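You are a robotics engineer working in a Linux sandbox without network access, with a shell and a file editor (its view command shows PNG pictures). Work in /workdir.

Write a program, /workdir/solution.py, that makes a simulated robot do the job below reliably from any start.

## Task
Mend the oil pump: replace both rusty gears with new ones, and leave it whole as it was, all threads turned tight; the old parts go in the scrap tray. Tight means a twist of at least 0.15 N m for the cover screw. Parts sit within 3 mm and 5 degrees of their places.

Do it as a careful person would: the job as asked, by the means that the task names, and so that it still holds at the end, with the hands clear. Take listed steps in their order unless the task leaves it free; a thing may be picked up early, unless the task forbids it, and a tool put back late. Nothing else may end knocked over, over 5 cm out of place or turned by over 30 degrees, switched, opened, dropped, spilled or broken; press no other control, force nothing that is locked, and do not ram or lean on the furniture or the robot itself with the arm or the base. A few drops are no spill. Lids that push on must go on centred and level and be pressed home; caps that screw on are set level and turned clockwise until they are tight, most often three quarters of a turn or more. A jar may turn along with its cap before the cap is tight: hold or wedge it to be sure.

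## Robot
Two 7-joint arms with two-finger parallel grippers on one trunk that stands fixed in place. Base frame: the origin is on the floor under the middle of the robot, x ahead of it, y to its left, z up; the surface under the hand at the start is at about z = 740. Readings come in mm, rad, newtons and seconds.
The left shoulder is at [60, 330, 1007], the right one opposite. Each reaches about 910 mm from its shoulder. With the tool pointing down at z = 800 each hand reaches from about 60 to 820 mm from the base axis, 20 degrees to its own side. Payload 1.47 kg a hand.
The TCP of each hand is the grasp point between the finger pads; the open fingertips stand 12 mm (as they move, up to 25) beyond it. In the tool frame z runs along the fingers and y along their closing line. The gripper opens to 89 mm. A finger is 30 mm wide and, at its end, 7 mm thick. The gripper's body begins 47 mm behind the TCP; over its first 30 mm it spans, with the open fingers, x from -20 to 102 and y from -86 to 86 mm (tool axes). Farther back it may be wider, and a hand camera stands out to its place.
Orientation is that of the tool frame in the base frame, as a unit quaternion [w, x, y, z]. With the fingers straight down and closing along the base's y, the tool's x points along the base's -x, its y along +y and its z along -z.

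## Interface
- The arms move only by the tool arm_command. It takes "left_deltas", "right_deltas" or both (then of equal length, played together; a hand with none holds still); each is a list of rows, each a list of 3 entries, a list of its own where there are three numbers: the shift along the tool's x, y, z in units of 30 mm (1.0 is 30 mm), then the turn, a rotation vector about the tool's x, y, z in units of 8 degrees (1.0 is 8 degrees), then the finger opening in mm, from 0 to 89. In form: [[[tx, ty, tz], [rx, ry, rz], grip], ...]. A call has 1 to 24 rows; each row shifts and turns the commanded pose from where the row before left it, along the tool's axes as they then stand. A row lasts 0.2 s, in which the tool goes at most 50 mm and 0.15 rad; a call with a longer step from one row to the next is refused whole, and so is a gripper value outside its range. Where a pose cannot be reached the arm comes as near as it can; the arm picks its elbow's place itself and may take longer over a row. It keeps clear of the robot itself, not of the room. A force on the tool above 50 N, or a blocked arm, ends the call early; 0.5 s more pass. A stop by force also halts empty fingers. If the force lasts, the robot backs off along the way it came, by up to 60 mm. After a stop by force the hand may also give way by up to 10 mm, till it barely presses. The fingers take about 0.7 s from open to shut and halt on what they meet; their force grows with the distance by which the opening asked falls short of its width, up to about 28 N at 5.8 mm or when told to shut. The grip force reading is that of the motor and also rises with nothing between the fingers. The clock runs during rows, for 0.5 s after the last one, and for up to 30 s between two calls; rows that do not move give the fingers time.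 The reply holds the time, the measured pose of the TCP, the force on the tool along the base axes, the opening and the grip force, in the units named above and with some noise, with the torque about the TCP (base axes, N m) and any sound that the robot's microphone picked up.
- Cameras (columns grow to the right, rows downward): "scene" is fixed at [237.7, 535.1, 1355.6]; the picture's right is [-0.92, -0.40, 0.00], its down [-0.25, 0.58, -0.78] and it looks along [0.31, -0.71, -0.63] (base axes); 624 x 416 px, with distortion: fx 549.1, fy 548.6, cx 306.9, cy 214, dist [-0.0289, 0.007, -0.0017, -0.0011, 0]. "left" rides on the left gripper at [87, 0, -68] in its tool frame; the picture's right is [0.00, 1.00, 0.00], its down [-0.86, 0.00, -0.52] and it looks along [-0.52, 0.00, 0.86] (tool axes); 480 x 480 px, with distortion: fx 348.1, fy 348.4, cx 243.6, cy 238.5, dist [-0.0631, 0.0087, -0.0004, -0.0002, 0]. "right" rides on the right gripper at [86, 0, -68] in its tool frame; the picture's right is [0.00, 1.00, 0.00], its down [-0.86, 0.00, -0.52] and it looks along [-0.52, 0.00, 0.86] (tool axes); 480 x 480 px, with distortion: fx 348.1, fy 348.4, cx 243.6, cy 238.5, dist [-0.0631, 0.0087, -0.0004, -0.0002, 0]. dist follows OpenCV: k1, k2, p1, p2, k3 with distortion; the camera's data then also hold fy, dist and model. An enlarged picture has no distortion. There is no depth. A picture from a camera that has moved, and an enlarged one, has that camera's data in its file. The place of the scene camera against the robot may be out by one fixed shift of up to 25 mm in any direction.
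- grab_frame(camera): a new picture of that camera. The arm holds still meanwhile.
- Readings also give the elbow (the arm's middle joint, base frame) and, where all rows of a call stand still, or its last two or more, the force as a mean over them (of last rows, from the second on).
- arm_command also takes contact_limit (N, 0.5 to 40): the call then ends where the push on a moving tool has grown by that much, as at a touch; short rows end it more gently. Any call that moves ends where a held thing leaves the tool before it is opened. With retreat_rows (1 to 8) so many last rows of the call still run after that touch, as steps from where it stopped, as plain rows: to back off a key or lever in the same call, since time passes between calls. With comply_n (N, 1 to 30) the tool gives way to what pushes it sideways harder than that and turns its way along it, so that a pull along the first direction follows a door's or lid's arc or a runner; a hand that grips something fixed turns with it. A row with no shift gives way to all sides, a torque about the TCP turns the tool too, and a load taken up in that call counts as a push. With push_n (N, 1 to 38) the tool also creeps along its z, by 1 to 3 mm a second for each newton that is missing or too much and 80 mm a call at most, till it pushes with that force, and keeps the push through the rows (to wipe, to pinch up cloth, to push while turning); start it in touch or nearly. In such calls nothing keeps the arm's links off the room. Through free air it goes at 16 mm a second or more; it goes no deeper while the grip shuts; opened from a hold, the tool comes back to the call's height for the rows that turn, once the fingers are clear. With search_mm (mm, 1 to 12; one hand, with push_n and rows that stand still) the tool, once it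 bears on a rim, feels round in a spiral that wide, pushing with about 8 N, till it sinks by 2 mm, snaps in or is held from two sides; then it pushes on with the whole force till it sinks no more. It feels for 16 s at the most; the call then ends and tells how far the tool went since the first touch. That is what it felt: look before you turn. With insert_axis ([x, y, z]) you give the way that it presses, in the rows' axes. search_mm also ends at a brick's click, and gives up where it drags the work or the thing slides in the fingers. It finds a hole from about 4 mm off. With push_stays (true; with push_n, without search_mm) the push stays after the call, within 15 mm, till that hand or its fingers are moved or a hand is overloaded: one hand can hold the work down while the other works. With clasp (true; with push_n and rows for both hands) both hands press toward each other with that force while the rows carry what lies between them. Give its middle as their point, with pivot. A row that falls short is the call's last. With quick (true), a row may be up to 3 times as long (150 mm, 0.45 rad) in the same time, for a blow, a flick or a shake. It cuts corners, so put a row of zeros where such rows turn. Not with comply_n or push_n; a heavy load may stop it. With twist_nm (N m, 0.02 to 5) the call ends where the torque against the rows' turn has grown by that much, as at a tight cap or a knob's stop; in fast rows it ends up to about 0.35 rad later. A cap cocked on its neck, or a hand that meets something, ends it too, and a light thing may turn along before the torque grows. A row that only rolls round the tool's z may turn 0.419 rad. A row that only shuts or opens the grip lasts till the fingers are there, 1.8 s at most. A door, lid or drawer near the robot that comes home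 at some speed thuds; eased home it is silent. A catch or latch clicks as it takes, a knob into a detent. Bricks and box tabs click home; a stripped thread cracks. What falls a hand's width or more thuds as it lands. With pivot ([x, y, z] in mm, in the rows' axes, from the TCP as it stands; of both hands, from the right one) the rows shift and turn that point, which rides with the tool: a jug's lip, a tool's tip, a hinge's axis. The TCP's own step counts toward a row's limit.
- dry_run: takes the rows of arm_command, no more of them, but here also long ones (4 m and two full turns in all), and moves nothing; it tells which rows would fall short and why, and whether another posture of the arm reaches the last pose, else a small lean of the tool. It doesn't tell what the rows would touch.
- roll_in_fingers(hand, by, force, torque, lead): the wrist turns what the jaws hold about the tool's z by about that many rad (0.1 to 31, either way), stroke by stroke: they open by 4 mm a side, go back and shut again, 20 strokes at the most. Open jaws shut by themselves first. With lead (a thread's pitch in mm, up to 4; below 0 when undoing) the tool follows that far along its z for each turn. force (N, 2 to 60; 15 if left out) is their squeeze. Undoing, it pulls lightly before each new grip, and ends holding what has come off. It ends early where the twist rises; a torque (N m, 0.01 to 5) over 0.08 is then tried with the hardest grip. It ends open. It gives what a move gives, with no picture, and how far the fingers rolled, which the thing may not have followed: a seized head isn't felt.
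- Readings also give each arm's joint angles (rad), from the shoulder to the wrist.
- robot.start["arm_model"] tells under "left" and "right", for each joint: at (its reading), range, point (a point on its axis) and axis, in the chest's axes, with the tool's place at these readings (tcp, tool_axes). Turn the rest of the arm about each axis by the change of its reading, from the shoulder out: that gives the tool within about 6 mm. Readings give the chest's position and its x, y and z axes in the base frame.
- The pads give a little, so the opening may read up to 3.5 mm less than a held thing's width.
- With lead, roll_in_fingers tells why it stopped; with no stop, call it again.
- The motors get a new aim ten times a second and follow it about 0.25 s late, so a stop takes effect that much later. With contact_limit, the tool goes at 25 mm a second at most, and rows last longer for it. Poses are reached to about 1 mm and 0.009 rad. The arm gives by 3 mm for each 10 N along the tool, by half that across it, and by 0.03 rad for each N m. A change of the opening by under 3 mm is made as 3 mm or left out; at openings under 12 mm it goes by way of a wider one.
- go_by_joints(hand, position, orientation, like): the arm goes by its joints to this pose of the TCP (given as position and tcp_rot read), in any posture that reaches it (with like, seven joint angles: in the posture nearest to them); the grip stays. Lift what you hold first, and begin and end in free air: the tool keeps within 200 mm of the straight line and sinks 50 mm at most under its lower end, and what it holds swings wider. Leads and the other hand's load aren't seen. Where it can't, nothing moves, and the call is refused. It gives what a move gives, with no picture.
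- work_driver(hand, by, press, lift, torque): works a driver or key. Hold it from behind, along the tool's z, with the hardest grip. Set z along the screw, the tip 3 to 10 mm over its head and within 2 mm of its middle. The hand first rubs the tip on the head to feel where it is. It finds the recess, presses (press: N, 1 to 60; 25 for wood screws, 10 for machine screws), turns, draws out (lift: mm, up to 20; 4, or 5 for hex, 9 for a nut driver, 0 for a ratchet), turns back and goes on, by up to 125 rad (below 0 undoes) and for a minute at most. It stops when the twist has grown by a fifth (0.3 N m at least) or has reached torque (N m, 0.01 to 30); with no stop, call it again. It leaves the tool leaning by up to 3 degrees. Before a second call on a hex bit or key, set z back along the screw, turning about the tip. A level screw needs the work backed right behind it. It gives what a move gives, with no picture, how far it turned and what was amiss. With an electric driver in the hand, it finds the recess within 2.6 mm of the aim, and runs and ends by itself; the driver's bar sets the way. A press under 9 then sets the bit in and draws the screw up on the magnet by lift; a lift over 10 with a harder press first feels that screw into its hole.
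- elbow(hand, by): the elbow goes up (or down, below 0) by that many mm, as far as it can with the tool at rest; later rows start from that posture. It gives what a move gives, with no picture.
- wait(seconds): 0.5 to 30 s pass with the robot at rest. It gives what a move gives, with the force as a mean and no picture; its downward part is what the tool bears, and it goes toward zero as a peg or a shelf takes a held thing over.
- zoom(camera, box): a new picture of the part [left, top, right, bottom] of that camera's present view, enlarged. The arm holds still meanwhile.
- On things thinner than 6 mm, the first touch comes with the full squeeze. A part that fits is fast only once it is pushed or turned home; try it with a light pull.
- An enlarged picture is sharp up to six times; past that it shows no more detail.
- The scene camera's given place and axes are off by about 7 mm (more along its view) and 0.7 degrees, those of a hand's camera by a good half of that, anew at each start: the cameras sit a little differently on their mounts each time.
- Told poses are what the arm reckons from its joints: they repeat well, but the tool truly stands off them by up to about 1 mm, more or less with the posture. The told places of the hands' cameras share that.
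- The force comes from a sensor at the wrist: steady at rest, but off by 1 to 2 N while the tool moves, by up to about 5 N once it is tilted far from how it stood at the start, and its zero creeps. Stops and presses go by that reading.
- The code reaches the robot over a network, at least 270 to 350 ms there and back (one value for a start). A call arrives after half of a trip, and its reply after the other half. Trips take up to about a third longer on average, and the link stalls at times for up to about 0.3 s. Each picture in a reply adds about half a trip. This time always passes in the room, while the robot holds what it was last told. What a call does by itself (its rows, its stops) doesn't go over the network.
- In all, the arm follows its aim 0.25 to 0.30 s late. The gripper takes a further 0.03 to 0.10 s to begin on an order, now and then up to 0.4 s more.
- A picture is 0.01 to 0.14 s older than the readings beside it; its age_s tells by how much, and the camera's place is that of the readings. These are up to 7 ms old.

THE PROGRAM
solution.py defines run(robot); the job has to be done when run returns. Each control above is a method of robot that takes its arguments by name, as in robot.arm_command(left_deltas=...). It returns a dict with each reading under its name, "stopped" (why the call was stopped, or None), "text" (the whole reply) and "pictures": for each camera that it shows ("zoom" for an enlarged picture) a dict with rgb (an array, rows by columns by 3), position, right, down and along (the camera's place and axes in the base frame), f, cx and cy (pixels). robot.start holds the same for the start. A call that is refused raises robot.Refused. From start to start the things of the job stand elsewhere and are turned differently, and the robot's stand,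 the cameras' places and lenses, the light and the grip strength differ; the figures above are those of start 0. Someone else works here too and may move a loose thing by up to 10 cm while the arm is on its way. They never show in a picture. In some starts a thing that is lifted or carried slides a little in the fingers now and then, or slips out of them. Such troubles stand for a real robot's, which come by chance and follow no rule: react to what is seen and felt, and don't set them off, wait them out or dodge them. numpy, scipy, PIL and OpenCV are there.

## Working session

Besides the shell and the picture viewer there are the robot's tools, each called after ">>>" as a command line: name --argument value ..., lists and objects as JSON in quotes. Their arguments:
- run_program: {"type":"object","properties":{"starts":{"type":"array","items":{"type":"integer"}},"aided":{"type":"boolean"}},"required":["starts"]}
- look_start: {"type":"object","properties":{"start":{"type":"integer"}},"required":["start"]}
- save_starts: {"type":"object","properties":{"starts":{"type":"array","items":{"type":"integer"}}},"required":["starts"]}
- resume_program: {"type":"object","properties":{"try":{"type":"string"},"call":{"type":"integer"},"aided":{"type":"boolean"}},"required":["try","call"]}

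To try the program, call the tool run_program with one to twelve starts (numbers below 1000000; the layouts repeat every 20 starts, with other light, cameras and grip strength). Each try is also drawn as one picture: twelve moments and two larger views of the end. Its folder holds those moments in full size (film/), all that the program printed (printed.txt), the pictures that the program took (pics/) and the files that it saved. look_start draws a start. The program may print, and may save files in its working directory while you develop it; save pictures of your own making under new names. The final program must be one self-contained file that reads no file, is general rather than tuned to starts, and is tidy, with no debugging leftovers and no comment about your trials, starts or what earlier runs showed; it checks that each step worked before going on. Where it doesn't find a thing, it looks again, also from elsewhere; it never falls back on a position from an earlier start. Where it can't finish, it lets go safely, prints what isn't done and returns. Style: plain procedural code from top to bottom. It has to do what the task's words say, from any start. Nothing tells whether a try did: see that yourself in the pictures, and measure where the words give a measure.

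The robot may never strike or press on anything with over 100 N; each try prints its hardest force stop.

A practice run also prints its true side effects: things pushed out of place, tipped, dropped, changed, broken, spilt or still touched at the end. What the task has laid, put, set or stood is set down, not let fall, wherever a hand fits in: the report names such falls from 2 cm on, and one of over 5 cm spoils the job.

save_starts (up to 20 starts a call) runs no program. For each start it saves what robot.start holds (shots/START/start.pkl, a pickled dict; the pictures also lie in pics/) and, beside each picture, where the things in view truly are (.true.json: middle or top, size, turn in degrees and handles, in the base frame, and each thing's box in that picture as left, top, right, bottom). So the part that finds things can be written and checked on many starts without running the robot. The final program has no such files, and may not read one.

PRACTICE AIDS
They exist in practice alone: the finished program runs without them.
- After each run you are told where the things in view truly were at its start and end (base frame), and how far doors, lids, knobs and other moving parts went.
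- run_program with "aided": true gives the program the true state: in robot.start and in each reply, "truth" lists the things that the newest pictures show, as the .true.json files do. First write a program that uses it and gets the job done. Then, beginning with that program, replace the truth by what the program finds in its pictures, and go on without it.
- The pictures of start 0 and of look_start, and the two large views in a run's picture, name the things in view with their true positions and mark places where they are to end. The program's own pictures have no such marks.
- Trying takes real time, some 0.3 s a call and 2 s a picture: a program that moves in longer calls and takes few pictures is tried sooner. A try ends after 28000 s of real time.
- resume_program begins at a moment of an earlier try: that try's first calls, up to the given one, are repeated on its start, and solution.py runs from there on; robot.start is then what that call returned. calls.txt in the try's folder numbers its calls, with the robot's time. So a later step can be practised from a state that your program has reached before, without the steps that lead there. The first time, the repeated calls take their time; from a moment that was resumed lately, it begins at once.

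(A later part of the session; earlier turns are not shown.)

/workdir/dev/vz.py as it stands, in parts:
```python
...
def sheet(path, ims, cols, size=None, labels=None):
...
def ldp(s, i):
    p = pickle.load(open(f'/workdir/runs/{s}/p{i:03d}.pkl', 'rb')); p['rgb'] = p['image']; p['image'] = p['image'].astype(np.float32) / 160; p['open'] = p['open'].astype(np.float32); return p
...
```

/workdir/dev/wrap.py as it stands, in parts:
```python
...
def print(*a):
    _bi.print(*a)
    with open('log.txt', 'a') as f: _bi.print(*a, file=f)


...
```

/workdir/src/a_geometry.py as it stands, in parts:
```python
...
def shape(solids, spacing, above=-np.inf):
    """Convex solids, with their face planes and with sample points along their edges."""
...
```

>>> run_program --starts '[300,301,302,303,304,305,306,307,308,309,310,311]'

```text
start 300: the program ran to its end; ended at 1173 s after 519 calls; force stops 0; side effects: none; picture: runs/049_start300/film.png
truly, at the start (base frame, mm): new gear middle [491.0, 53.0, 757.0], turned 1.0 degrees; new gear middle [620.0, -143.0, 757.0], turned -28.0 degrees; wear plate middle [500.0, -70.0, 799.0], turned -90.0 degrees; pump cover middle [500.0, -70.0, 817.0], turned -90.0 degrees; cover screw middle [500.0, -26.0, 806.0], turned -90.0 degrees; cover screw middle [500.0, -114.0, 806.0], turned -90.0 degrees; scrap tray top [500.0, 144.0, 744.0], turned -95.0 degrees; hex key middle [363.0, -157.0, 788.0], turned -116.0 degrees; scrap tray middle [500.0, 144.0, 755.0], turned -95.0 degrees; key block middle [363.0, -156.0, 760.0], turned -116.0 degrees; gear block middle [490.0, -245.0, 755.0], turned -90.0 degrees; copper bearing shell middle [478.0, 340.0, 760.0], turned 180.0 degrees; silver bearing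 shell middle [522.0, 340.0, 760.0], turned 180.0 degrees; shell board middle [500.0, 375.0, 751.0], turned -180.0 degrees; leaflet middle [755.0, -57.0, 873.0], turned -102.0 degrees
truly, at the end (base frame, mm): new gear middle [500.0, -55.0, 788.0], turned -126.0 degrees; new gear middle [500.0, -85.0, 788.0], turned 108.0 degrees; wear plate middle [500.0, -70.0, 799.0], turned -90.0 degrees; pump cover middle [500.0, -69.0, 817.0], turned -90.0 degrees; cover screw middle [500.0, -26.0, 806.0], turned 14.0 degrees; cover screw middle [500.0, -114.0, 806.0], turned 130.0 degrees; rusty gear middle [485.0, 170.0, 768.0], turned -60.0 degrees; rusty gear middle [516.0, 118.0, 768.0], turned -42.0 degrees; scrap tray top [500.0, 144.0, 744.0], turned -95.0 degrees; hex key middle [362.0, -159.0, 788.0], turned -116.0 degrees; copper bearing shell middle [478.0, 340.0, 760.0], turned 180.0 degrees; shell board middle [500.0, 375.0, 751.0], turned -180.0 degrees; silver bearing shell middle [522.0, 340.0, 760.0], turned 180.0 degrees; key block middle [362.0, -159.0, 760.0], turned -116.0 degrees; gear block middle [490.0, -245.0, 755.0], turned -90.0 degrees
Setback: the new gear 2 has left the fingers.
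Setback: the plate has left the fingers.
The pump is mended.

start 301: the program ran to its end; ended at 967 s after 428 calls; force stops 0; side effects: none; picture: runs/049_start301/film.png
truly, at the start (base frame, mm): new gear middle [516.0, 70.0, 764.0], turned -173.0 degrees; new gear middle [698.0, -70.0, 764.0], turned 180.0 degrees; wear plate middle [600.0, 80.0, 799.0], turned -90.0 degrees; pump cover middle [600.0, 80.0, 817.0], turned -90.0 degrees; cover screw middle [600.0, 124.0, 806.0], turned -90.0 degrees; cover screw middle [600.0, 36.0, 806.0], turned -90.0 degrees; scrap tray top [589.0, 287.0, 744.0], turned -75.0 degrees; scrap tray middle [589.0, 287.0, 755.0], turned -75.0 degrees; hex key middle [452.0, -98.0, 788.0], turned -96.0 degrees; key block middle [452.0, -98.0, 760.0], turned -96.0 degrees; copper bearing shell middle [578.0, 490.0, 760.0], turned 180.0 degrees; rod flange nut middle [490.0, 510.0, 746.0], turned -73.0 degrees; silver bearing shell middle [622.0, 490.0, 760.0], turned 180.0 degrees; shell board middle [600.0, 525.0, 751.0], turned -180.0 degrees; rod flange nut middle [490.0, 570.0, 746.0], turned -90.0 degrees; gear block middle [590.0, -95.0, 755.0], turned -90.0 degrees
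truly, at the end (base frame, mm): new gear middle [600.0, 65.0, 788.0], turned -143.0 degrees; wear plate middle [600.0, 79.0, 799.0], turned -90.0 degrees; pump cover middle [600.0, 79.0, 817.0], turned -90.0 degrees; cover screw middle [600.0, 124.0, 806.0], turned 11.0 degrees; cover screw middle [600.0, 36.0, 806.0], turned 135.0 degrees; rusty gear middle [600.0, 316.0, 768.0], turned -60.0 degrees; rusty gear middle [579.0, 258.0, 768.0], turned -72.0 degrees; scrap tray top [589.0, 287.0, 744.0], turned -75.0 degrees; rod flange nut middle [490.0, 510.0, 746.0], turned -73.0 degrees; rod flange nut middle [490.0, 570.0, 746.0], turned -90.0 degrees; hex key middle [451.0, -98.0, 788.0], turned -96.0 degrees; copper bearing shell middle [578.0, 490.0, 760.0], turned 180.0 degrees
Setback: the new gear 2 has left the fingers.
Setback: the key does not go in.
The pump is mended.

start 302: the program ran to its end; ended at 1196 s after 493 calls; force stops 0; side effects: none; picture: runs/049_start302/film.png
truly, at the start (base frame, mm): new gear middle [746.0, -279.0, 764.0], turned 138.0 degrees; new gear middle [562.0, -150.0, 757.0], turned 10.0 degrees; wear plate middle [650.0, -20.0, 799.0], turned -90.0 degrees; pump cover middle [650.0, -20.0, 817.0], turned -90.0 degrees; cover screw middle [650.0, 24.0, 806.0], turned -90.0 degrees; cover screw middle [650.0, -64.0, 806.0], turned -90.0 degrees; scrap tray top [587.0, 148.0, 744.0], turned -46.0 degrees; hex key middle [533.0, -267.0, 788.0], turned -119.0 degrees; key block middle [533.0, -267.0, 760.0], turned -119.0 degrees; gear block middle [536.0, -65.0, 755.0], turned -82.0 degrees; scrap tray middle [587.0, 148.0, 755.0], turned -46.0 degrees
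truly, at the end (base frame, mm): wear plate middle [651.0, -20.0, 799.0], turned -90.0 degrees; pump cover middle [650.0, -19.0, 817.0], turned -90.0 degrees; cover screw middle [650.0, 24.0, 806.0], turned -15.0 degrees; cover screw middle [650.0, -64.0, 806.0], turned 78.0 degrees; rusty gear middle [592.0, 118.0, 768.0], turned -89.0 degrees; rusty gear middle [582.0, 180.0, 768.0], turned -47.0 degrees; scrap tray top [587.0, 148.0, 744.0], turned -46.0 degrees; hex key middle [530.0, -269.0, 788.0], turned -119.0 degrees; rod flange nut middle [540.0, 410.0, 746.0], turned -73.0 degrees; key block middle [530.0, -269.0, 760.0], turned -119.0 degrees; rod flange nut middle [540.0, 470.0, 746.0], turned -90.0 degrees
Setback: the new gear 2 has left the fingers.
Setback: the plate has left the fingers.
Setback: the old gear 2 has left the fingers.
Setback: the old gear 2 has left the fingers.
The pump is mended.

start 303: the program ran to its end; ended at 926 s after 397 calls; force stops 0; side effects: none; picture: runs/049_start303/film.png
truly, at the start (base frame, mm): new gear middle [651.0, -213.0, 764.0], turned 143.0 degrees; new gear middle [506.0, -11.0, 764.0], turned 34.0 degrees; wear plate middle [600.0, 30.0, 799.0], turned -90.0 degrees; pump cover middle [600.0, 30.0, 817.0], turned -90.0 degrees; cover screw middle [600.0, 74.0, 806.0], turned -90.0 degrees; cover screw middle [600.0, -14.0, 806.0], turned -90.0 degrees; scrap tray top [527.0, 223.0, 744.0], turned -75.0 degrees; hex key middle [439.0, -176.0, 788.0], turned -86.0 degrees; key block middle [439.0, -176.0, 760.0], turned -86.0 degrees; scrap tray middle [527.0, 223.0, 755.0], turned -75.0 degrees; rod flange nut middle [490.0, 460.0, 746.0], turned -73.0 degrees; copper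 bearing shell middle [578.0, 440.0, 760.0], turned 180.0 degrees; gear block middle [674.0, -121.0, 755.0], turned -74.0 degrees
truly, at the end (base frame, mm): new gear middle [600.0, 15.0, 788.0], turned 71.0 degrees; wear plate middle [600.0, 30.0, 799.0], turned -90.0 degrees; pump cover middle [600.0, 30.0, 817.0], turned -90.0 degrees; cover screw middle [600.0, 74.0, 806.0], turned 60.0 degrees; cover screw middle [600.0, -14.0, 806.0], turned 133.0 degrees; rusty gear middle [517.0, 195.0, 768.0], turned -89.0 degrees; rusty gear middle [538.0, 251.0, 768.0], turned -72.0 degrees; scrap tray top [527.0, 223.0, 744.0], turned -75.0 degrees; hex key middle [438.0, -175.0, 788.0], turned -86.0 degrees; key block middle [438.0, -175.0, 760.0], turned -86.0 degrees; scrap tray middle [527.0, 223.0, 755.0], turned -75.0 degrees
The pump is mended.

start 304: the program ran to its end; ended at 910 s after 383 calls; force stops 0; side effects: none; picture: runs/049_start304/film.png
truly, at the start (base frame, mm): new gear middle [453.0, 45.0, 764.0], turned -66.0 degrees; new gear middle [526.0, -76.0, 757.0], turned -91.0 degrees; wear plate middle [550.0, 80.0, 799.0], turned -90.0 degrees; pump cover middle [550.0, 80.0, 817.0], turned -90.0 degrees; cover screw middle [550.0, 124.0, 806.0], turned -90.0 degrees; cover screw middle [550.0, 36.0, 806.0], turned -90.0 degrees; scrap tray top [467.0, 259.0, 744.0], turned -119.0 degrees; hex key middle [409.0, -63.0, 788.0], turned -102.0 degrees; key block middle [409.0, -63.0, 760.0], turned -102.0 degrees; gear block middle [609.0, -91.0, 755.0], turned -89.0 degrees; scrap tray middle [467.0, 259.0, 755.0], turned -119.0 degrees; copper bearing shell middle [528.0, 490.0, 760.0], turned 180.0 degrees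; rod flange nut middle [440.0, 510.0, 746.0], turned -73.0 degrees; silver bearing shell middle [572.0, 490.0, 760.0], turned 180.0 degrees; shell board middle [550.0, 525.0, 751.0], turned -180.0 degrees; rod flange nut middle [440.0, 570.0, 746.0], turned -90.0 degrees
truly, at the end (base frame, mm): new gear middle [550.0, 95.0, 788.0], turned 54.0 degrees; wear plate middle [550.0, 80.0, 799.0], turned -89.0 degrees; pump cover middle [551.0, 80.0, 817.0], turned -90.0 degrees; cover screw middle [550.0, 124.0, 806.0], turned 75.0 degrees; cover screw middle [550.0, 36.0, 806.0], turned 130.0 degrees; rusty gear middle [464.0, 290.0, 768.0], turned -60.0 degrees; rusty gear middle [471.0, 228.0, 768.0], turned -71.0 degrees; scrap tray top [467.0, 259.0, 744.0], turned -119.0 degrees; rod flange nut middle [440.0, 510.0, 746.0], turned -73.0 degrees; scrap tray middle [467.0, 259.0, 755.0], turned -119.0 degrees; copper bearing shell middle [528.0, 490.0, 760.0], turned 180.0 degrees; silver bearing shell middle [572.0, 490.0, 760.0], turned 180.0 degrees; shell board middle [550.0, 525.0, 751.0], turned -180.0 degrees; hex key middle [410.0, -63.0, 788.0], turned -102.0 degrees
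The pump is mended.

start 305: the program ran to its end; ended at 1140 s after 490 calls; force stops 0; side effects: none; picture: runs/049_start305/film.png
truly, at the start (base frame, mm): new gear middle [649.0, -112.0, 758.0], turned 168.0 degrees; new gear middle [542.0, -20.0, 758.0], turned 27.0 degrees; wear plate middle [650.0, -20.0, 799.0], turned -90.0 degrees; pump cover middle [650.0, -20.0, 817.0], turned -90.0 degrees; cover screw middle [650.0, 24.0, 806.0], turned -90.0 degrees; cover screw middle [650.0, -64.0, 806.0], turned -90.0 degrees; scrap tray top [584.0, 143.0, 744.0], turned -125.0 degrees; hex key middle [565.0, -202.0, 788.0], turned -103.0 degrees; key block middle [565.0, -202.0, 760.0], turned -103.0 degrees; scrap tray middle [584.0, 143.0, 755.0], turned -125.0 degrees; gear block middle [684.0, -200.0, 755.0], turned -71.0 degrees; rod flange nut middle [540.0, 410.0, 746.0], turned -73.0 degrees; copper bearing shell middle [628.0, 390.0, 760.0], turned 180.0 degrees; rod flange nut middle [540.0, 470.0, 746.0], turned -90.0 degrees; silver bearing shell middle [672.0, 390.0, 760.0], turned 180.0 degrees
truly, at the end (base frame, mm): wear plate middle [650.0, -20.0, 799.0], turned -90.0 degrees; pump cover middle [650.0, -20.0, 817.0], turned -90.0 degrees; cover screw middle [650.0, 24.0, 806.0], turned 39.0 degrees; cover screw middle [650.0, -64.0, 806.0], turned 148.0 degrees; rusty gear middle [585.0, 112.0, 768.0], turned -89.0 degrees; rusty gear middle [584.0, 173.0, 768.0], turned -71.0 degrees; scrap tray top [584.0, 143.0, 744.0], turned -125.0 degrees; rod flange nut middle [540.0, 410.0, 746.0], turned -73.0 degrees; rod flange nut middle [540.0, 470.0, 746.0], turned -90.0 degrees; hex key middle [564.0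, -201.0, 788.0], turned -103.0 degrees
Setback: the new gear 2 did not come to rest at the height of its place.
The pump is mended.

start 306: the program ran to its end; ended at 1174 s after 495 calls; force stops 0; side effects: none; picture: runs/049_start306/film.png
truly, at the start (base frame, mm): new gear middle [732.0, -345.0, 764.0], turned -171.0 degrees; new gear middle [532.0, -41.0, 758.0], turned 31.0 degrees; wear plate middle [650.0, -70.0, 799.0], turned -90.0 degrees; pump cover middle [650.0, -70.0, 817.0], turned -90.0 degrees; cover screw middle [650.0, -26.0, 806.0], turned -90.0 degrees; cover screw middle [650.0, -114.0, 806.0], turned -90.0 degrees; scrap tray top [665.0, 124.0, 744.0], turned -88.0 degrees; hex key middle [541.0, -185.0, 788.0], turned -90.0 degrees; key block middle [541.0, -185.0, 760.0], turned -90.0 degrees; gear block middle [640.0, -245.0, 755.0], turned -90.0 degrees
truly, at the end (base frame, mm): wear plate middle [650.0, -69.0, 799.0], turned -91.0 degrees; pump cover middle [650.0, -69.0, 817.0], turned -90.0 degrees; cover screw middle [650.0, -26.0, 806.0], turned 61.0 degrees; cover screw middle [650.0, -114.0, 806.0], turned 129.0 degrees; rusty gear middle [648.0, 100.0, 768.0], turned -90.0 degrees; rusty gear middle [682.0, 151.0, 768.0], turned -104.0 degrees; scrap tray top [665.0, 124.0, 744.0], turned -88.0 degrees; hex key middle [541.0, -185.0, 788.0], turned -88.0 degrees
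Setback: the new gear 2 has left the fingers.
The pump is mended.

start 307: the program ran to its end; ended at 899 s after 372 calls; force stops 0; side effects: none; picture: runs/049_start307/film.png
truly, at the start (base frame, mm): new gear middle [634.0, -312.0, 757.0], turned 85.0 degrees; new gear middle [683.0, -144.0, 764.0], turned -164.0 degrees; wear plate middle [600.0, -20.0, 799.0], turned -90.0 degrees; pump cover middle [600.0, -20.0, 817.0], turned -90.0 degrees; cover screw middle [600.0, 24.0, 806.0], turned -90.0 degrees; cover screw middle [600.0, -64.0, 806.0], turned -90.0 degrees; scrap tray top [500.0, 162.0, 744.0], turned -55.0 degrees; hex key middle [437.0, -229.0, 788.0], turned -86.0 degrees; key block middle [437.0, -229.0, 760.0], turned -86.0 degrees; scrap tray middle [500.0, 162.0, 755.0], turned -55.0 degrees; gear block middle [576.0, -225.0, 755.0], turned -115.0 degrees; rod flange nut middle [490.0, 410.0, 746.0], turned -73.0 degrees
truly, at the end (base frame, mm): new gear middle [600.0, -35.0, 788.0], turned 179.0 degrees; wear plate middle [600.0, -20.0, 799.0], turned -90.0 degrees; pump cover middle [600.0, -19.0, 817.0], turned -91.0 degrees; cover screw middle [600.0, 24.0, 806.0], turned 9.0 degrees; cover screw middle [600.0, -64.0, 806.0], turned 70.0 degrees; rusty gear middle [472.0, 171.0, 768.0], turned -59.0 degrees; rusty gear middle [530.0, 152.0, 768.0], turned -12.0 degrees; scrap tray top [500.0, 162.0, 744.0], turned -55.0 degrees; hex key middle [437.0, -231.0, 788.0], turned -86.0 degrees; key block middle [437.0, -230.0, 760.0], turned -85.0 degrees; rod flange nut middle [490.0, 410.0, 746.0], turned -73.0 degrees; copper bearing shell middle [578.0, 390.0, 760.0], turned 180.0 degrees
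The pump is mended.

start 308: the program ran to its end; ended at 885 s after 375 calls; force stops 0; side effects: none; picture: runs/049_start308/film.png
truly, at the start (base frame, mm): new gear middle [688.0, -145.0, 764.0], turned -126.0 degrees; new gear middle [539.0, -268.0, 764.0], turned 143.0 degrees; wear plate middle [600.0, -20.0, 799.0], turned -90.0 degrees; pump cover middle [600.0, -20.0, 817.0], turned -90.0 degrees; cover screw middle [600.0, 24.0, 806.0], turned -90.0 degrees; cover screw middle [600.0, -64.0, 806.0], turned -90.0 degrees; scrap tray top [558.0, 162.0, 744.0], turned -79.0 degrees; hex key middle [438.0, -142.0, 788.0], turned -65.0 degrees; key block middle [438.0, -142.0, 760.0], turned -65.0 degrees; gear block middle [611.0, -249.0, 755.0], turned -94.0 degrees; scrap tray middle [558.0, 162.0, 755.0], turned -79.0 degrees
truly, at the end (base frame, mm): wear plate middle [600.0, -20.0, 799.0], turned -91.0 degrees; pump cover middle [600.0, -20.0, 817.0], turned -91.0 degrees; cover screw middle [600.0, 24.0, 806.0], turned 72.0 degrees; cover screw middle [600.0, -64.0, 806.0], turned 70.0 degrees; rusty gear middle [545.0, 134.0, 768.0], turned -89.0 degrees; rusty gear middle [571.0, 191.0, 768.0], turned -72.0 degrees; scrap tray top [558.0, 162.0, 744.0], turned -79.0 degrees; hex key middle [440.0, -143.0, 788.0], turned -65.0 degrees; copper bearing shell middle [578.0, 390.0, 760.0], turned 180.0 degrees; key block middle [440.0, -143.0, 760.0], turned -65.0 degrees
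Setback: the new gear 1 is no longer where it was.
The pump is mended.

start 309: the program ran to its end; ended at 1194 s after 507 calls; force stops 0; side effects: none; picture: runs/049_start309/film.png
truly, at the start (base frame, mm): new gear middle [697.0, 48.0, 764.0], turned 51.0 degrees; new gear middle [683.0, -62.0, 764.0], turned -125.0 degrees; wear plate middle [600.0, 30.0, 799.0], turned -90.0 degrees; pump cover middle [600.0, 30.0, 817.0], turned -90.0 degrees; cover screw middle [600.0, 74.0, 806.0], turned -90.0 degrees; cover screw middle [600.0, -14.0, 806.0], turned -90.0 degrees; scrap tray top [524.0, 257.0, 744.0], turned -100.0 degrees; hex key middle [418.0, -149.0, 788.0], turned -118.0 degrees; key block middle [418.0, -149.0, 760.0], turned -118.0 degrees; gear block middle [590.0, -145.0, 755.0], turned -90.0 degrees; scrap tray middle [524.0, 257.0, 755.0], turned -100.0 degrees; rod flange nut middle [490.0, 460.0, 746.0], turned -73.0 degrees; copper bearing shell middle [578.0, 440.0, 760.0], turned 180.0 degrees; rod flange nut middle [490.0, 520.0, 746.0], turned -90.0 degrees; silver bearing shell middle [622.0, 440.0, 760.0], turned 180.0 degrees; shell board middle [600.0, 475.0, 751.0], turned -180.0 degrees
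truly, at the end (base frame, mm): new gear middle [600.0, 45.0, 788.0], turned -90.0 degrees; wear plate middle [600.0, 30.0, 799.0], turned -90.0 degrees; pump cover middle [600.0, 30.0, 817.0], turned -90.0 degrees; cover screw middle [600.0, 74.0, 806.0], turned 125.0 degrees; cover screw middle [600.0, -14.0, 806.0], turned -164.0 degrees; rusty gear middle [511.0, 284.0, 768.0], turned -60.0 degrees; rusty gear middle [538.0, 230.0, 768.0], turned -42.0 degrees; scrap tray top [524.0, 257.0, 744.0], turned -100.0 degrees; hex key middle [421.0, -143.0, 788.0], turned -118.0 degrees; rod flange nut middle [490.0, 460.0, 746.0], turned -73.0 degrees; rod flange nut middle [490.0, 520.0, 746.0], turned -90.0 degrees; key block middle [421.0, -143.0, 760.0], turned -118.0 degrees; scrap tray middle [524.0, 257.0, 755.0], turned -100.0 degrees; copper bearing shell middle [578.0, 440.0, 760.0], turned 180.0 degrees
Setback: the key does not go in.
The pump is mended.

start 310: the program ran to its end; ended at 909 s after 362 calls; force stops 0; side effects: none; picture: runs/049_start310/film.png
truly, at the start (base frame, mm): new gear middle [629.0, -396.0, 764.0], turned -104.0 degrees; new gear middle [700.0, -294.0, 764.0], turned -23.0 degrees; wear plate middle [600.0, -120.0, 799.0], turned -90.0 degrees; pump cover middle [600.0, -120.0, 817.0], turned -90.0 degrees; cover screw middle [600.0, -76.0, 806.0], turned -90.0 degrees; cover screw middle [600.0, -164.0, 806.0], turned -90.0 degrees; scrap tray top [679.0, 31.0, 744.0], turned -84.0 degrees; hex key middle [443.0, -379.0, 788.0], turned -114.0 degrees; key block middle [443.0, -379.0, 760.0], turned -114.0 degrees; gear block middle [590.0, -295.0, 755.0], turned -90.0 degrees; rod flange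 nut middle [490.0, 310.0, 746.0], turned -73.0 degrees
truly, at the end (base frame, mm): wear plate middle [600.0, -120.0, 799.0], turned -90.0 degrees; pump cover middle [600.0, -120.0, 817.0], turned -91.0 degrees; cover screw middle [600.0, -76.0, 806.0], turned 125.0 degrees; cover screw middle [600.0, -164.0, 806.0], turned -168.0 degrees; rusty gear middle [659.0, 54.0, 768.0], turned -89.0 degrees; rusty gear middle [665.0, 5.0, 768.0], turned 33.0 degrees; hex key middle [443.0, -379.0, 788.0], turned -114.0 degrees; key block middle [443.0, -379.0, 760.0], turned -114.0 degrees
The pump is mended.

start 311: the program ran to its end; ended at 1009 s after 409 calls; force stops 0; side effects: none; picture: runs/049_start311/film.png
truly, at the start (base frame, mm): new gear middle [757.0, 0.0, 764.0], turned -151.0 degrees; new gear middle [538.0, -23.0, 758.0], turned 146.0 degrees; wear plate middle [650.0, 30.0, 799.0], turned -90.0 degrees; pump cover middle [650.0, 30.0, 817.0], turned -90.0 degrees; cover screw middle [650.0, 74.0, 806.0], turned -90.0 degrees; cover screw middle [650.0, -14.0, 806.0], turned -90.0 degrees; scrap tray top [724.0, 236.0, 744.0], turned -93.0 degrees; hex key middle [511.0, -151.0, 788.0], turned -118.0 degrees; key block middle [511.0, -151.0, 760.0], turned -118.0 degrees; rod flange nut middle [540.0, 460.0, 746.0], turned -73.0 degrees; copper bearing shell middle [628.0, 440.0, 760.0], turned 180.0 degrees; gear block middle [640.0, -145.0, 755.0], turned -90.0 degrees; scrap tray middle [724.0, 236.0, 755.0], turned -93.0 degrees; silver bearing shell middle [672.0, 440.0, 760.0], turned 180.0 degrees; shell board middle [650.0, 475.0, 751.0], turned -180.0 degrees; short wrist pin middle [650.0, 515.0, 757.0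], turned -90.0 degrees
truly, at the end (base frame, mm): wear plate middle [650.0, 30.0, 799.0], turned -90.0 degrees; pump cover middle [650.0, 30.0, 817.0], turned -90.0 degrees; cover screw middle [650.0, 74.0, 806.0], turned 83.0 degrees; cover screw middle [650.0, -14.0, 806.0], turned 72.0 degrees; rusty gear middle [709.0, 262.0, 768.0], turned -59.0 degrees; rusty gear middle [741.0, 211.0, 768.0], turned -41.0 degrees; rod flange nut middle [540.0, 460.0, 746.0], turned -73.0 degrees; hex key middle [512.0, -150.0, 788.0], turned -118.0 degrees
The pump is mended.
```

```bash
cd /workdir; ls runs/049_start300 runs/049_start300/film; ls runs/049_start300/pics | tail -3; tail -5 runs/049_start300/calls.txt | cut -c1-200; cat dev/mont.py
```

```text
runs/049_start300:
calls.txt
film
film.png
pics
printed.txt
solution.py

runs/049_start300/film:
00_0s.png
01_37s.png
02_71s.png
03_135s.png
04_189s.png
05_271s.png
06_382s.png
07_532s.png
08_724s.png
09_890s.png
10_1044s.png
11_1173s.png
569_zoom.png
573_zoom.json
573_zoom.png
515 1161.9 s zoom
516 1163.3 s arm_command
517 1167.8 s arm_command
518 1169.3 s arm_command
519 1172.7 s arm_command
import sys, cv2, numpy as np
out, cols, *fs = sys.argv[1:]
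cols = int(cols); size = 480
if fs[0].isdigit(): size = int(fs.pop(0))
ims = []
for f in fs:
    im = cv2.imread(f)
    if im is None: print('missing', f); continue
    s = size / max(im.shape[:2]); im = cv2.resize(im, None, fx=s, fy=s, interpolation=cv2.INTER_AREA if s < 1 else cv2.INTER_CUBIC)
    t = np.zeros((size, size, 3), np.uint8); t[:im.shape[0], :im.shape[1]] = im[:size, :size]
    cv2.putText(t, '/'.join(f.split('/')[-2:])[:-4], (3, 12), 0, 0.42, (0, 255, 255), 1); ims.append(t)
while len(ims) % cols: ims.append(np.zeros_like(ims[0]))
cv2.imwrite(out, np.vstack([np.hstack(ims[i:i + cols]) for i in range(0, len(ims), cols)]))
```

```bash
cd /workdir && python3 - <<'EOF'
import cv2, glob, numpy as np
ims = []
for d in sorted(glob.glob('runs/049_*')):
    im = cv2.imread(sorted(glob.glob(d + '/film/11_*'))[0]); h, w = im.shape[:2]
    im = cv2.resize(im[int(h*0.18):, int(w*0.15):int(w*0.95)], (480, 328), interpolation=cv2.INTER_CUBIC); cv2.putText(im, d[-3:], (4, 16), 0, 0.6, (0, 255, 255), 2); ims.append(im)
cv2.imwrite('v/end049.jpg', np.vstack([np.hstack(ims[i:i + 3]) for i in range(0, 12, 3)]))
EOF
```

```text
(no output)
```

View /workdir/v/end049.jpg

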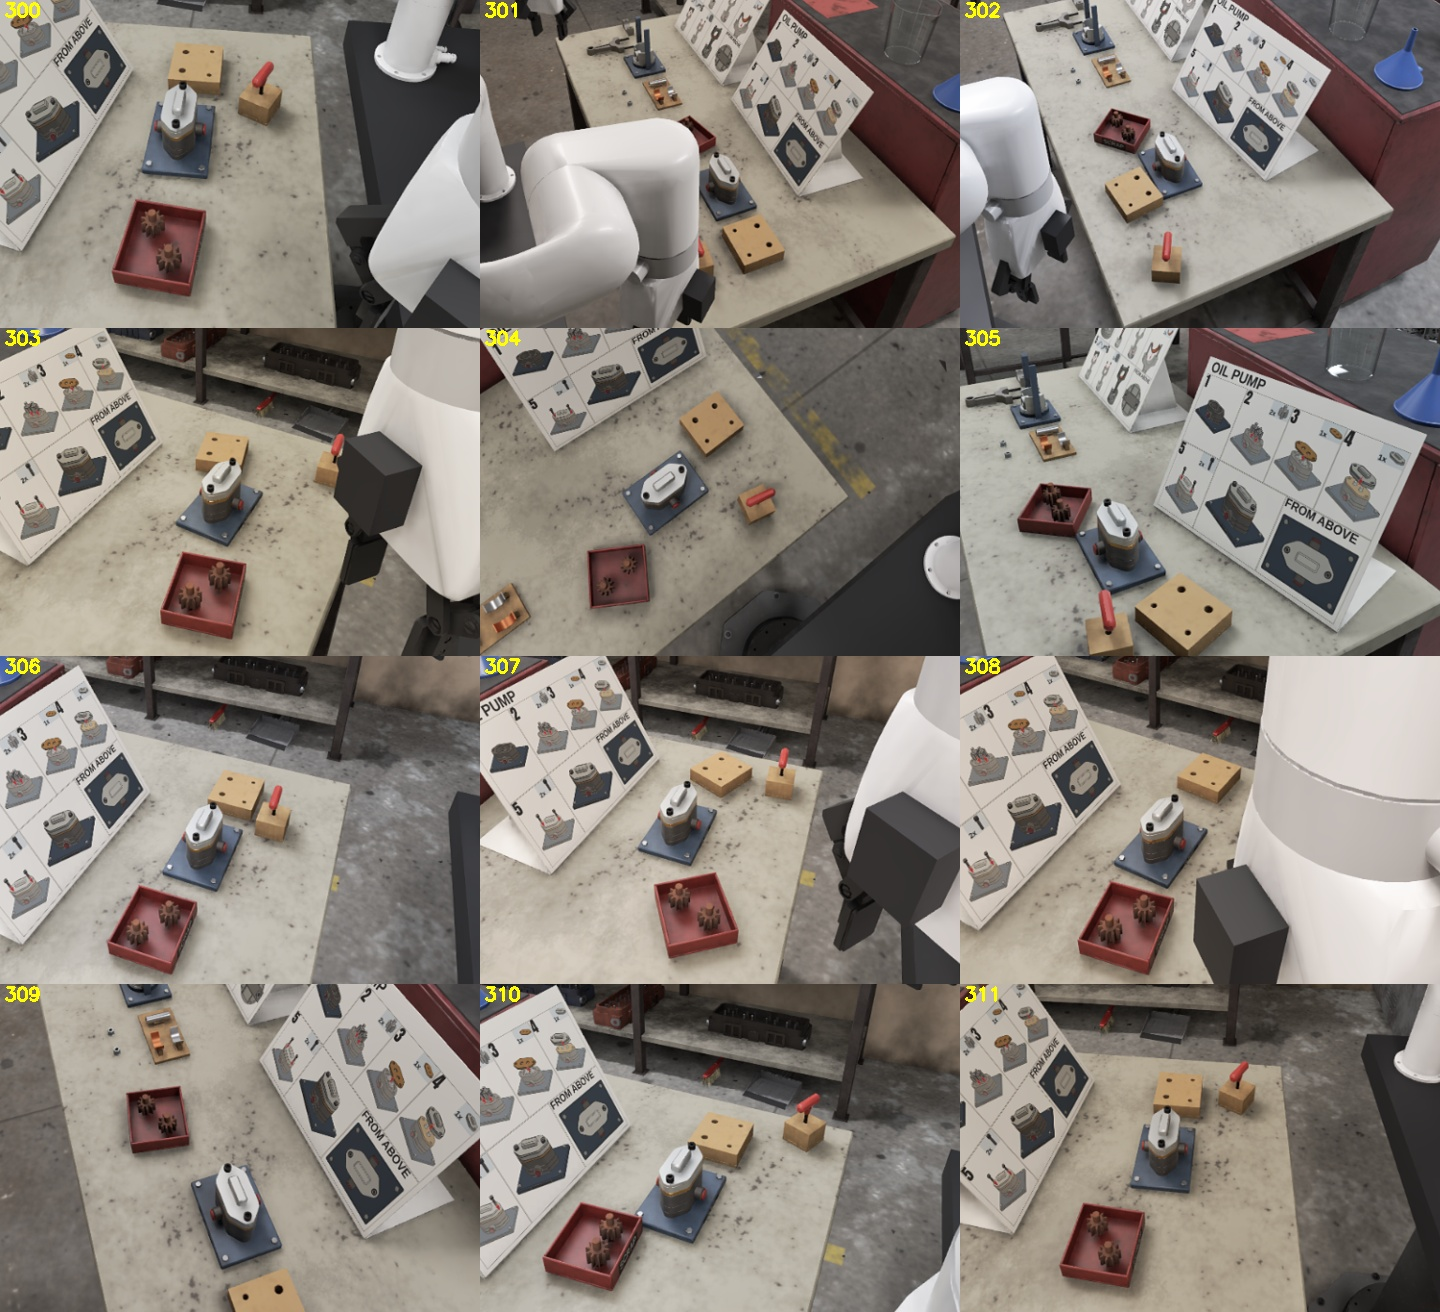

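```bash
cd /workdir && grep -h "HEAD pic" runs/048_start141/log.txt | sed -E 's/ +/ /g' | cut -c1-110 | tail -10; echo; cat runs/04[0478]*/log.txt | grep "HEAD pic" | grep -o "share [0-9.]*" | sort | uniq -c | head -14; grep -n "pic \[" runs/048_start141/log.txt | sed -n '/733.0/,/815.8/p' | sed -E 's/ +/ /g' | cut -c1-120 | head -12
```

```text
 452.5 #187 sight_screw HEAD pic [37] share 0.81 [600.0, 36.2, 833.5] yaw 0.0 tilt 0.0 n 15.4s
 844.5 #368 sight_screw HEAD pic [75] share 0.22 [599.8, 124.3, 829.2] yaw 0.0 tilt 0.0 n 19.1s
 884.6 #386 sight_screw HEAD pic [79] share 0.20 [600.0, 124.2, 829.5] yaw -0.0 tilt 0.0 n 52.8s
 888.6 #390 sight_screw HEAD pic [81] share 0.20 [600.0, 124.2, 829.6] yaw -0.0 tilt 0.0 n 7.8s
 892.7 #394 sight_screw HEAD pic [83] share 0.21 [600.0, 124.2, 829.5] yaw -0.0 tilt 0.0 n 6.3s
 896.7 #398 sight_screw HEAD pic [85] share 0.20 [600.0, 124.2, 829.5] yaw 0.0 tilt 0.0 n 7.1s
 900.8 #402 sight_screw HEAD pic [87] share 0.20 [599.8, 124.2, 829.1] yaw 0.0 tilt 0.0 n 6.6s
 904.8 #406 sight_screw HEAD pic [89] share 0.21 [599.7, 124.2, 829.5] yaw 0.0 tilt 0.0 n 9.3s
 908.9 #410 sight_screw HEAD pic [91] share 0.21 [599.8, 124.2, 829.5] yaw -0.0 tilt 0.0 n 9.0s
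 913.0 #414 sight_screw HEAD pic [93] share 0.21 [599.9, 124.1, 829.6] yaw 0.0 tilt 0.0 n 8.6s

      4 share 0.20
      4 share 0.21
      1 share 0.22
      1 share 0.54
      1 share 0.64
      1 share 0.67
      1 share 0.77
      1 share 0.79
      4 share 0.80
      3 share 0.81
      9 share 0.82
     13 share 0.83
      9 share 0.84
     15 share 0.85
228: 733.0 #324 measure_loose cover COVER pic [65] share 0.67 [452.4, 303.9, 739.5] yaw -30.1 tilt 0.0 n 0.2s
234: 753.8 #334 measure_loose tray TRAY pic [66, 67] share 0.61 [588.7, 286.8, 739.8] yaw -74.6 tilt 0.0 n 0.3s
236: 764.0 #340 match_resting cover COVER pic [68, 69] share 0.54 [531.8, 190.0, 745.6] yaw 120.1 tilt 0.0 n 1.0s
238: 764.0 #340 match_tumbled cover COVER pic [68, 69] share 0.79 [531.6, 188.2, 747.5] yaw 118.1 tilt 7.6 n 158.4s
241: 797.9 #343 measure_loose cover COVER pic [70] share 0.73 [531.9, 188.5, 747.0] yaw -61.8 tilt 7.6 n 0.1s
244: 810.0 #349 measure_hold COVER pic [71] share 0.71 [601.0, 81.3, 830.4] yaw -89.7 tilt 0.8 n [-0.73, -0.2, 0.88, -0.
246: 810.0 #349 measure_pump PUMP_PLATED pic [71] share 0.64 [599.8, 80.0, 740.4] yaw -90.0 tilt 0.0 n 0.1s
249: 820.2 #355 measure_pump PUMP_COVERED pic [72] share 0.65 [599.8, 79.9, 740.0] yaw -89.8 tilt 0.0 n 0.0s
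251: 820.2 #355 put_in cover COVER pic [72] share 0.75 [599.9, 79.8, 801.8] yaw -89.7 tilt 0.8 n 31.9s
254: 825.2 #358 measure_loose key KEY pic [73] share 0.87 [453.1, -98.7, 745.7] yaw -95.9 tilt 0.0 n 0.0s
259: 844.5 #368 measure_hold KEY pic [74, 75] share 0.73 [598.3, 125.4, 829.6] yaw 99.2 tilt 1.0 n [0.46, -0.1, 26.39, 0
261: 844.5 #368 measure_pump PUMP_COVERED pic [74] share 0.71 [599.9, 79.8, 740.3] yaw -89.9 tilt 0.0 n 0.0s
```

```bash
cd /workdir && cat > /tmp/v1.py <<'EOF'
import sys; sys.path.insert(0,'/workdir/dev')
from vz import *
ps = [ldp('048_start141', i) for i in (66, 67, 68, 69, 70, 72)]
sheet('/workdir/v/scr.jpg', [p['rgb'] for p in ps], 3, 480, [66, 67, 68, 69, 70, 72])
print([t for t in ps[0]['truth'] if 'screw' in t['name']])
EOF
python3 /tmp/v1.py
```

```text
[{'name': 'cover screw', 'centre': [491.0, 247.0, 745.0], 'size': [13.0, 13.0, 40.0], 'yaw': -76.0, 'tilt': 84, 'foot_top_z': [735.0, 755.0]}, {'name': 'cover screw', 'centre': [420.0, 245.0, 745.0], 'size': [13.0, 13.0, 40.0], 'yaw': 72.0, 'tilt': 84, 'foot_top_z': [735.0, 755.0]}]
```

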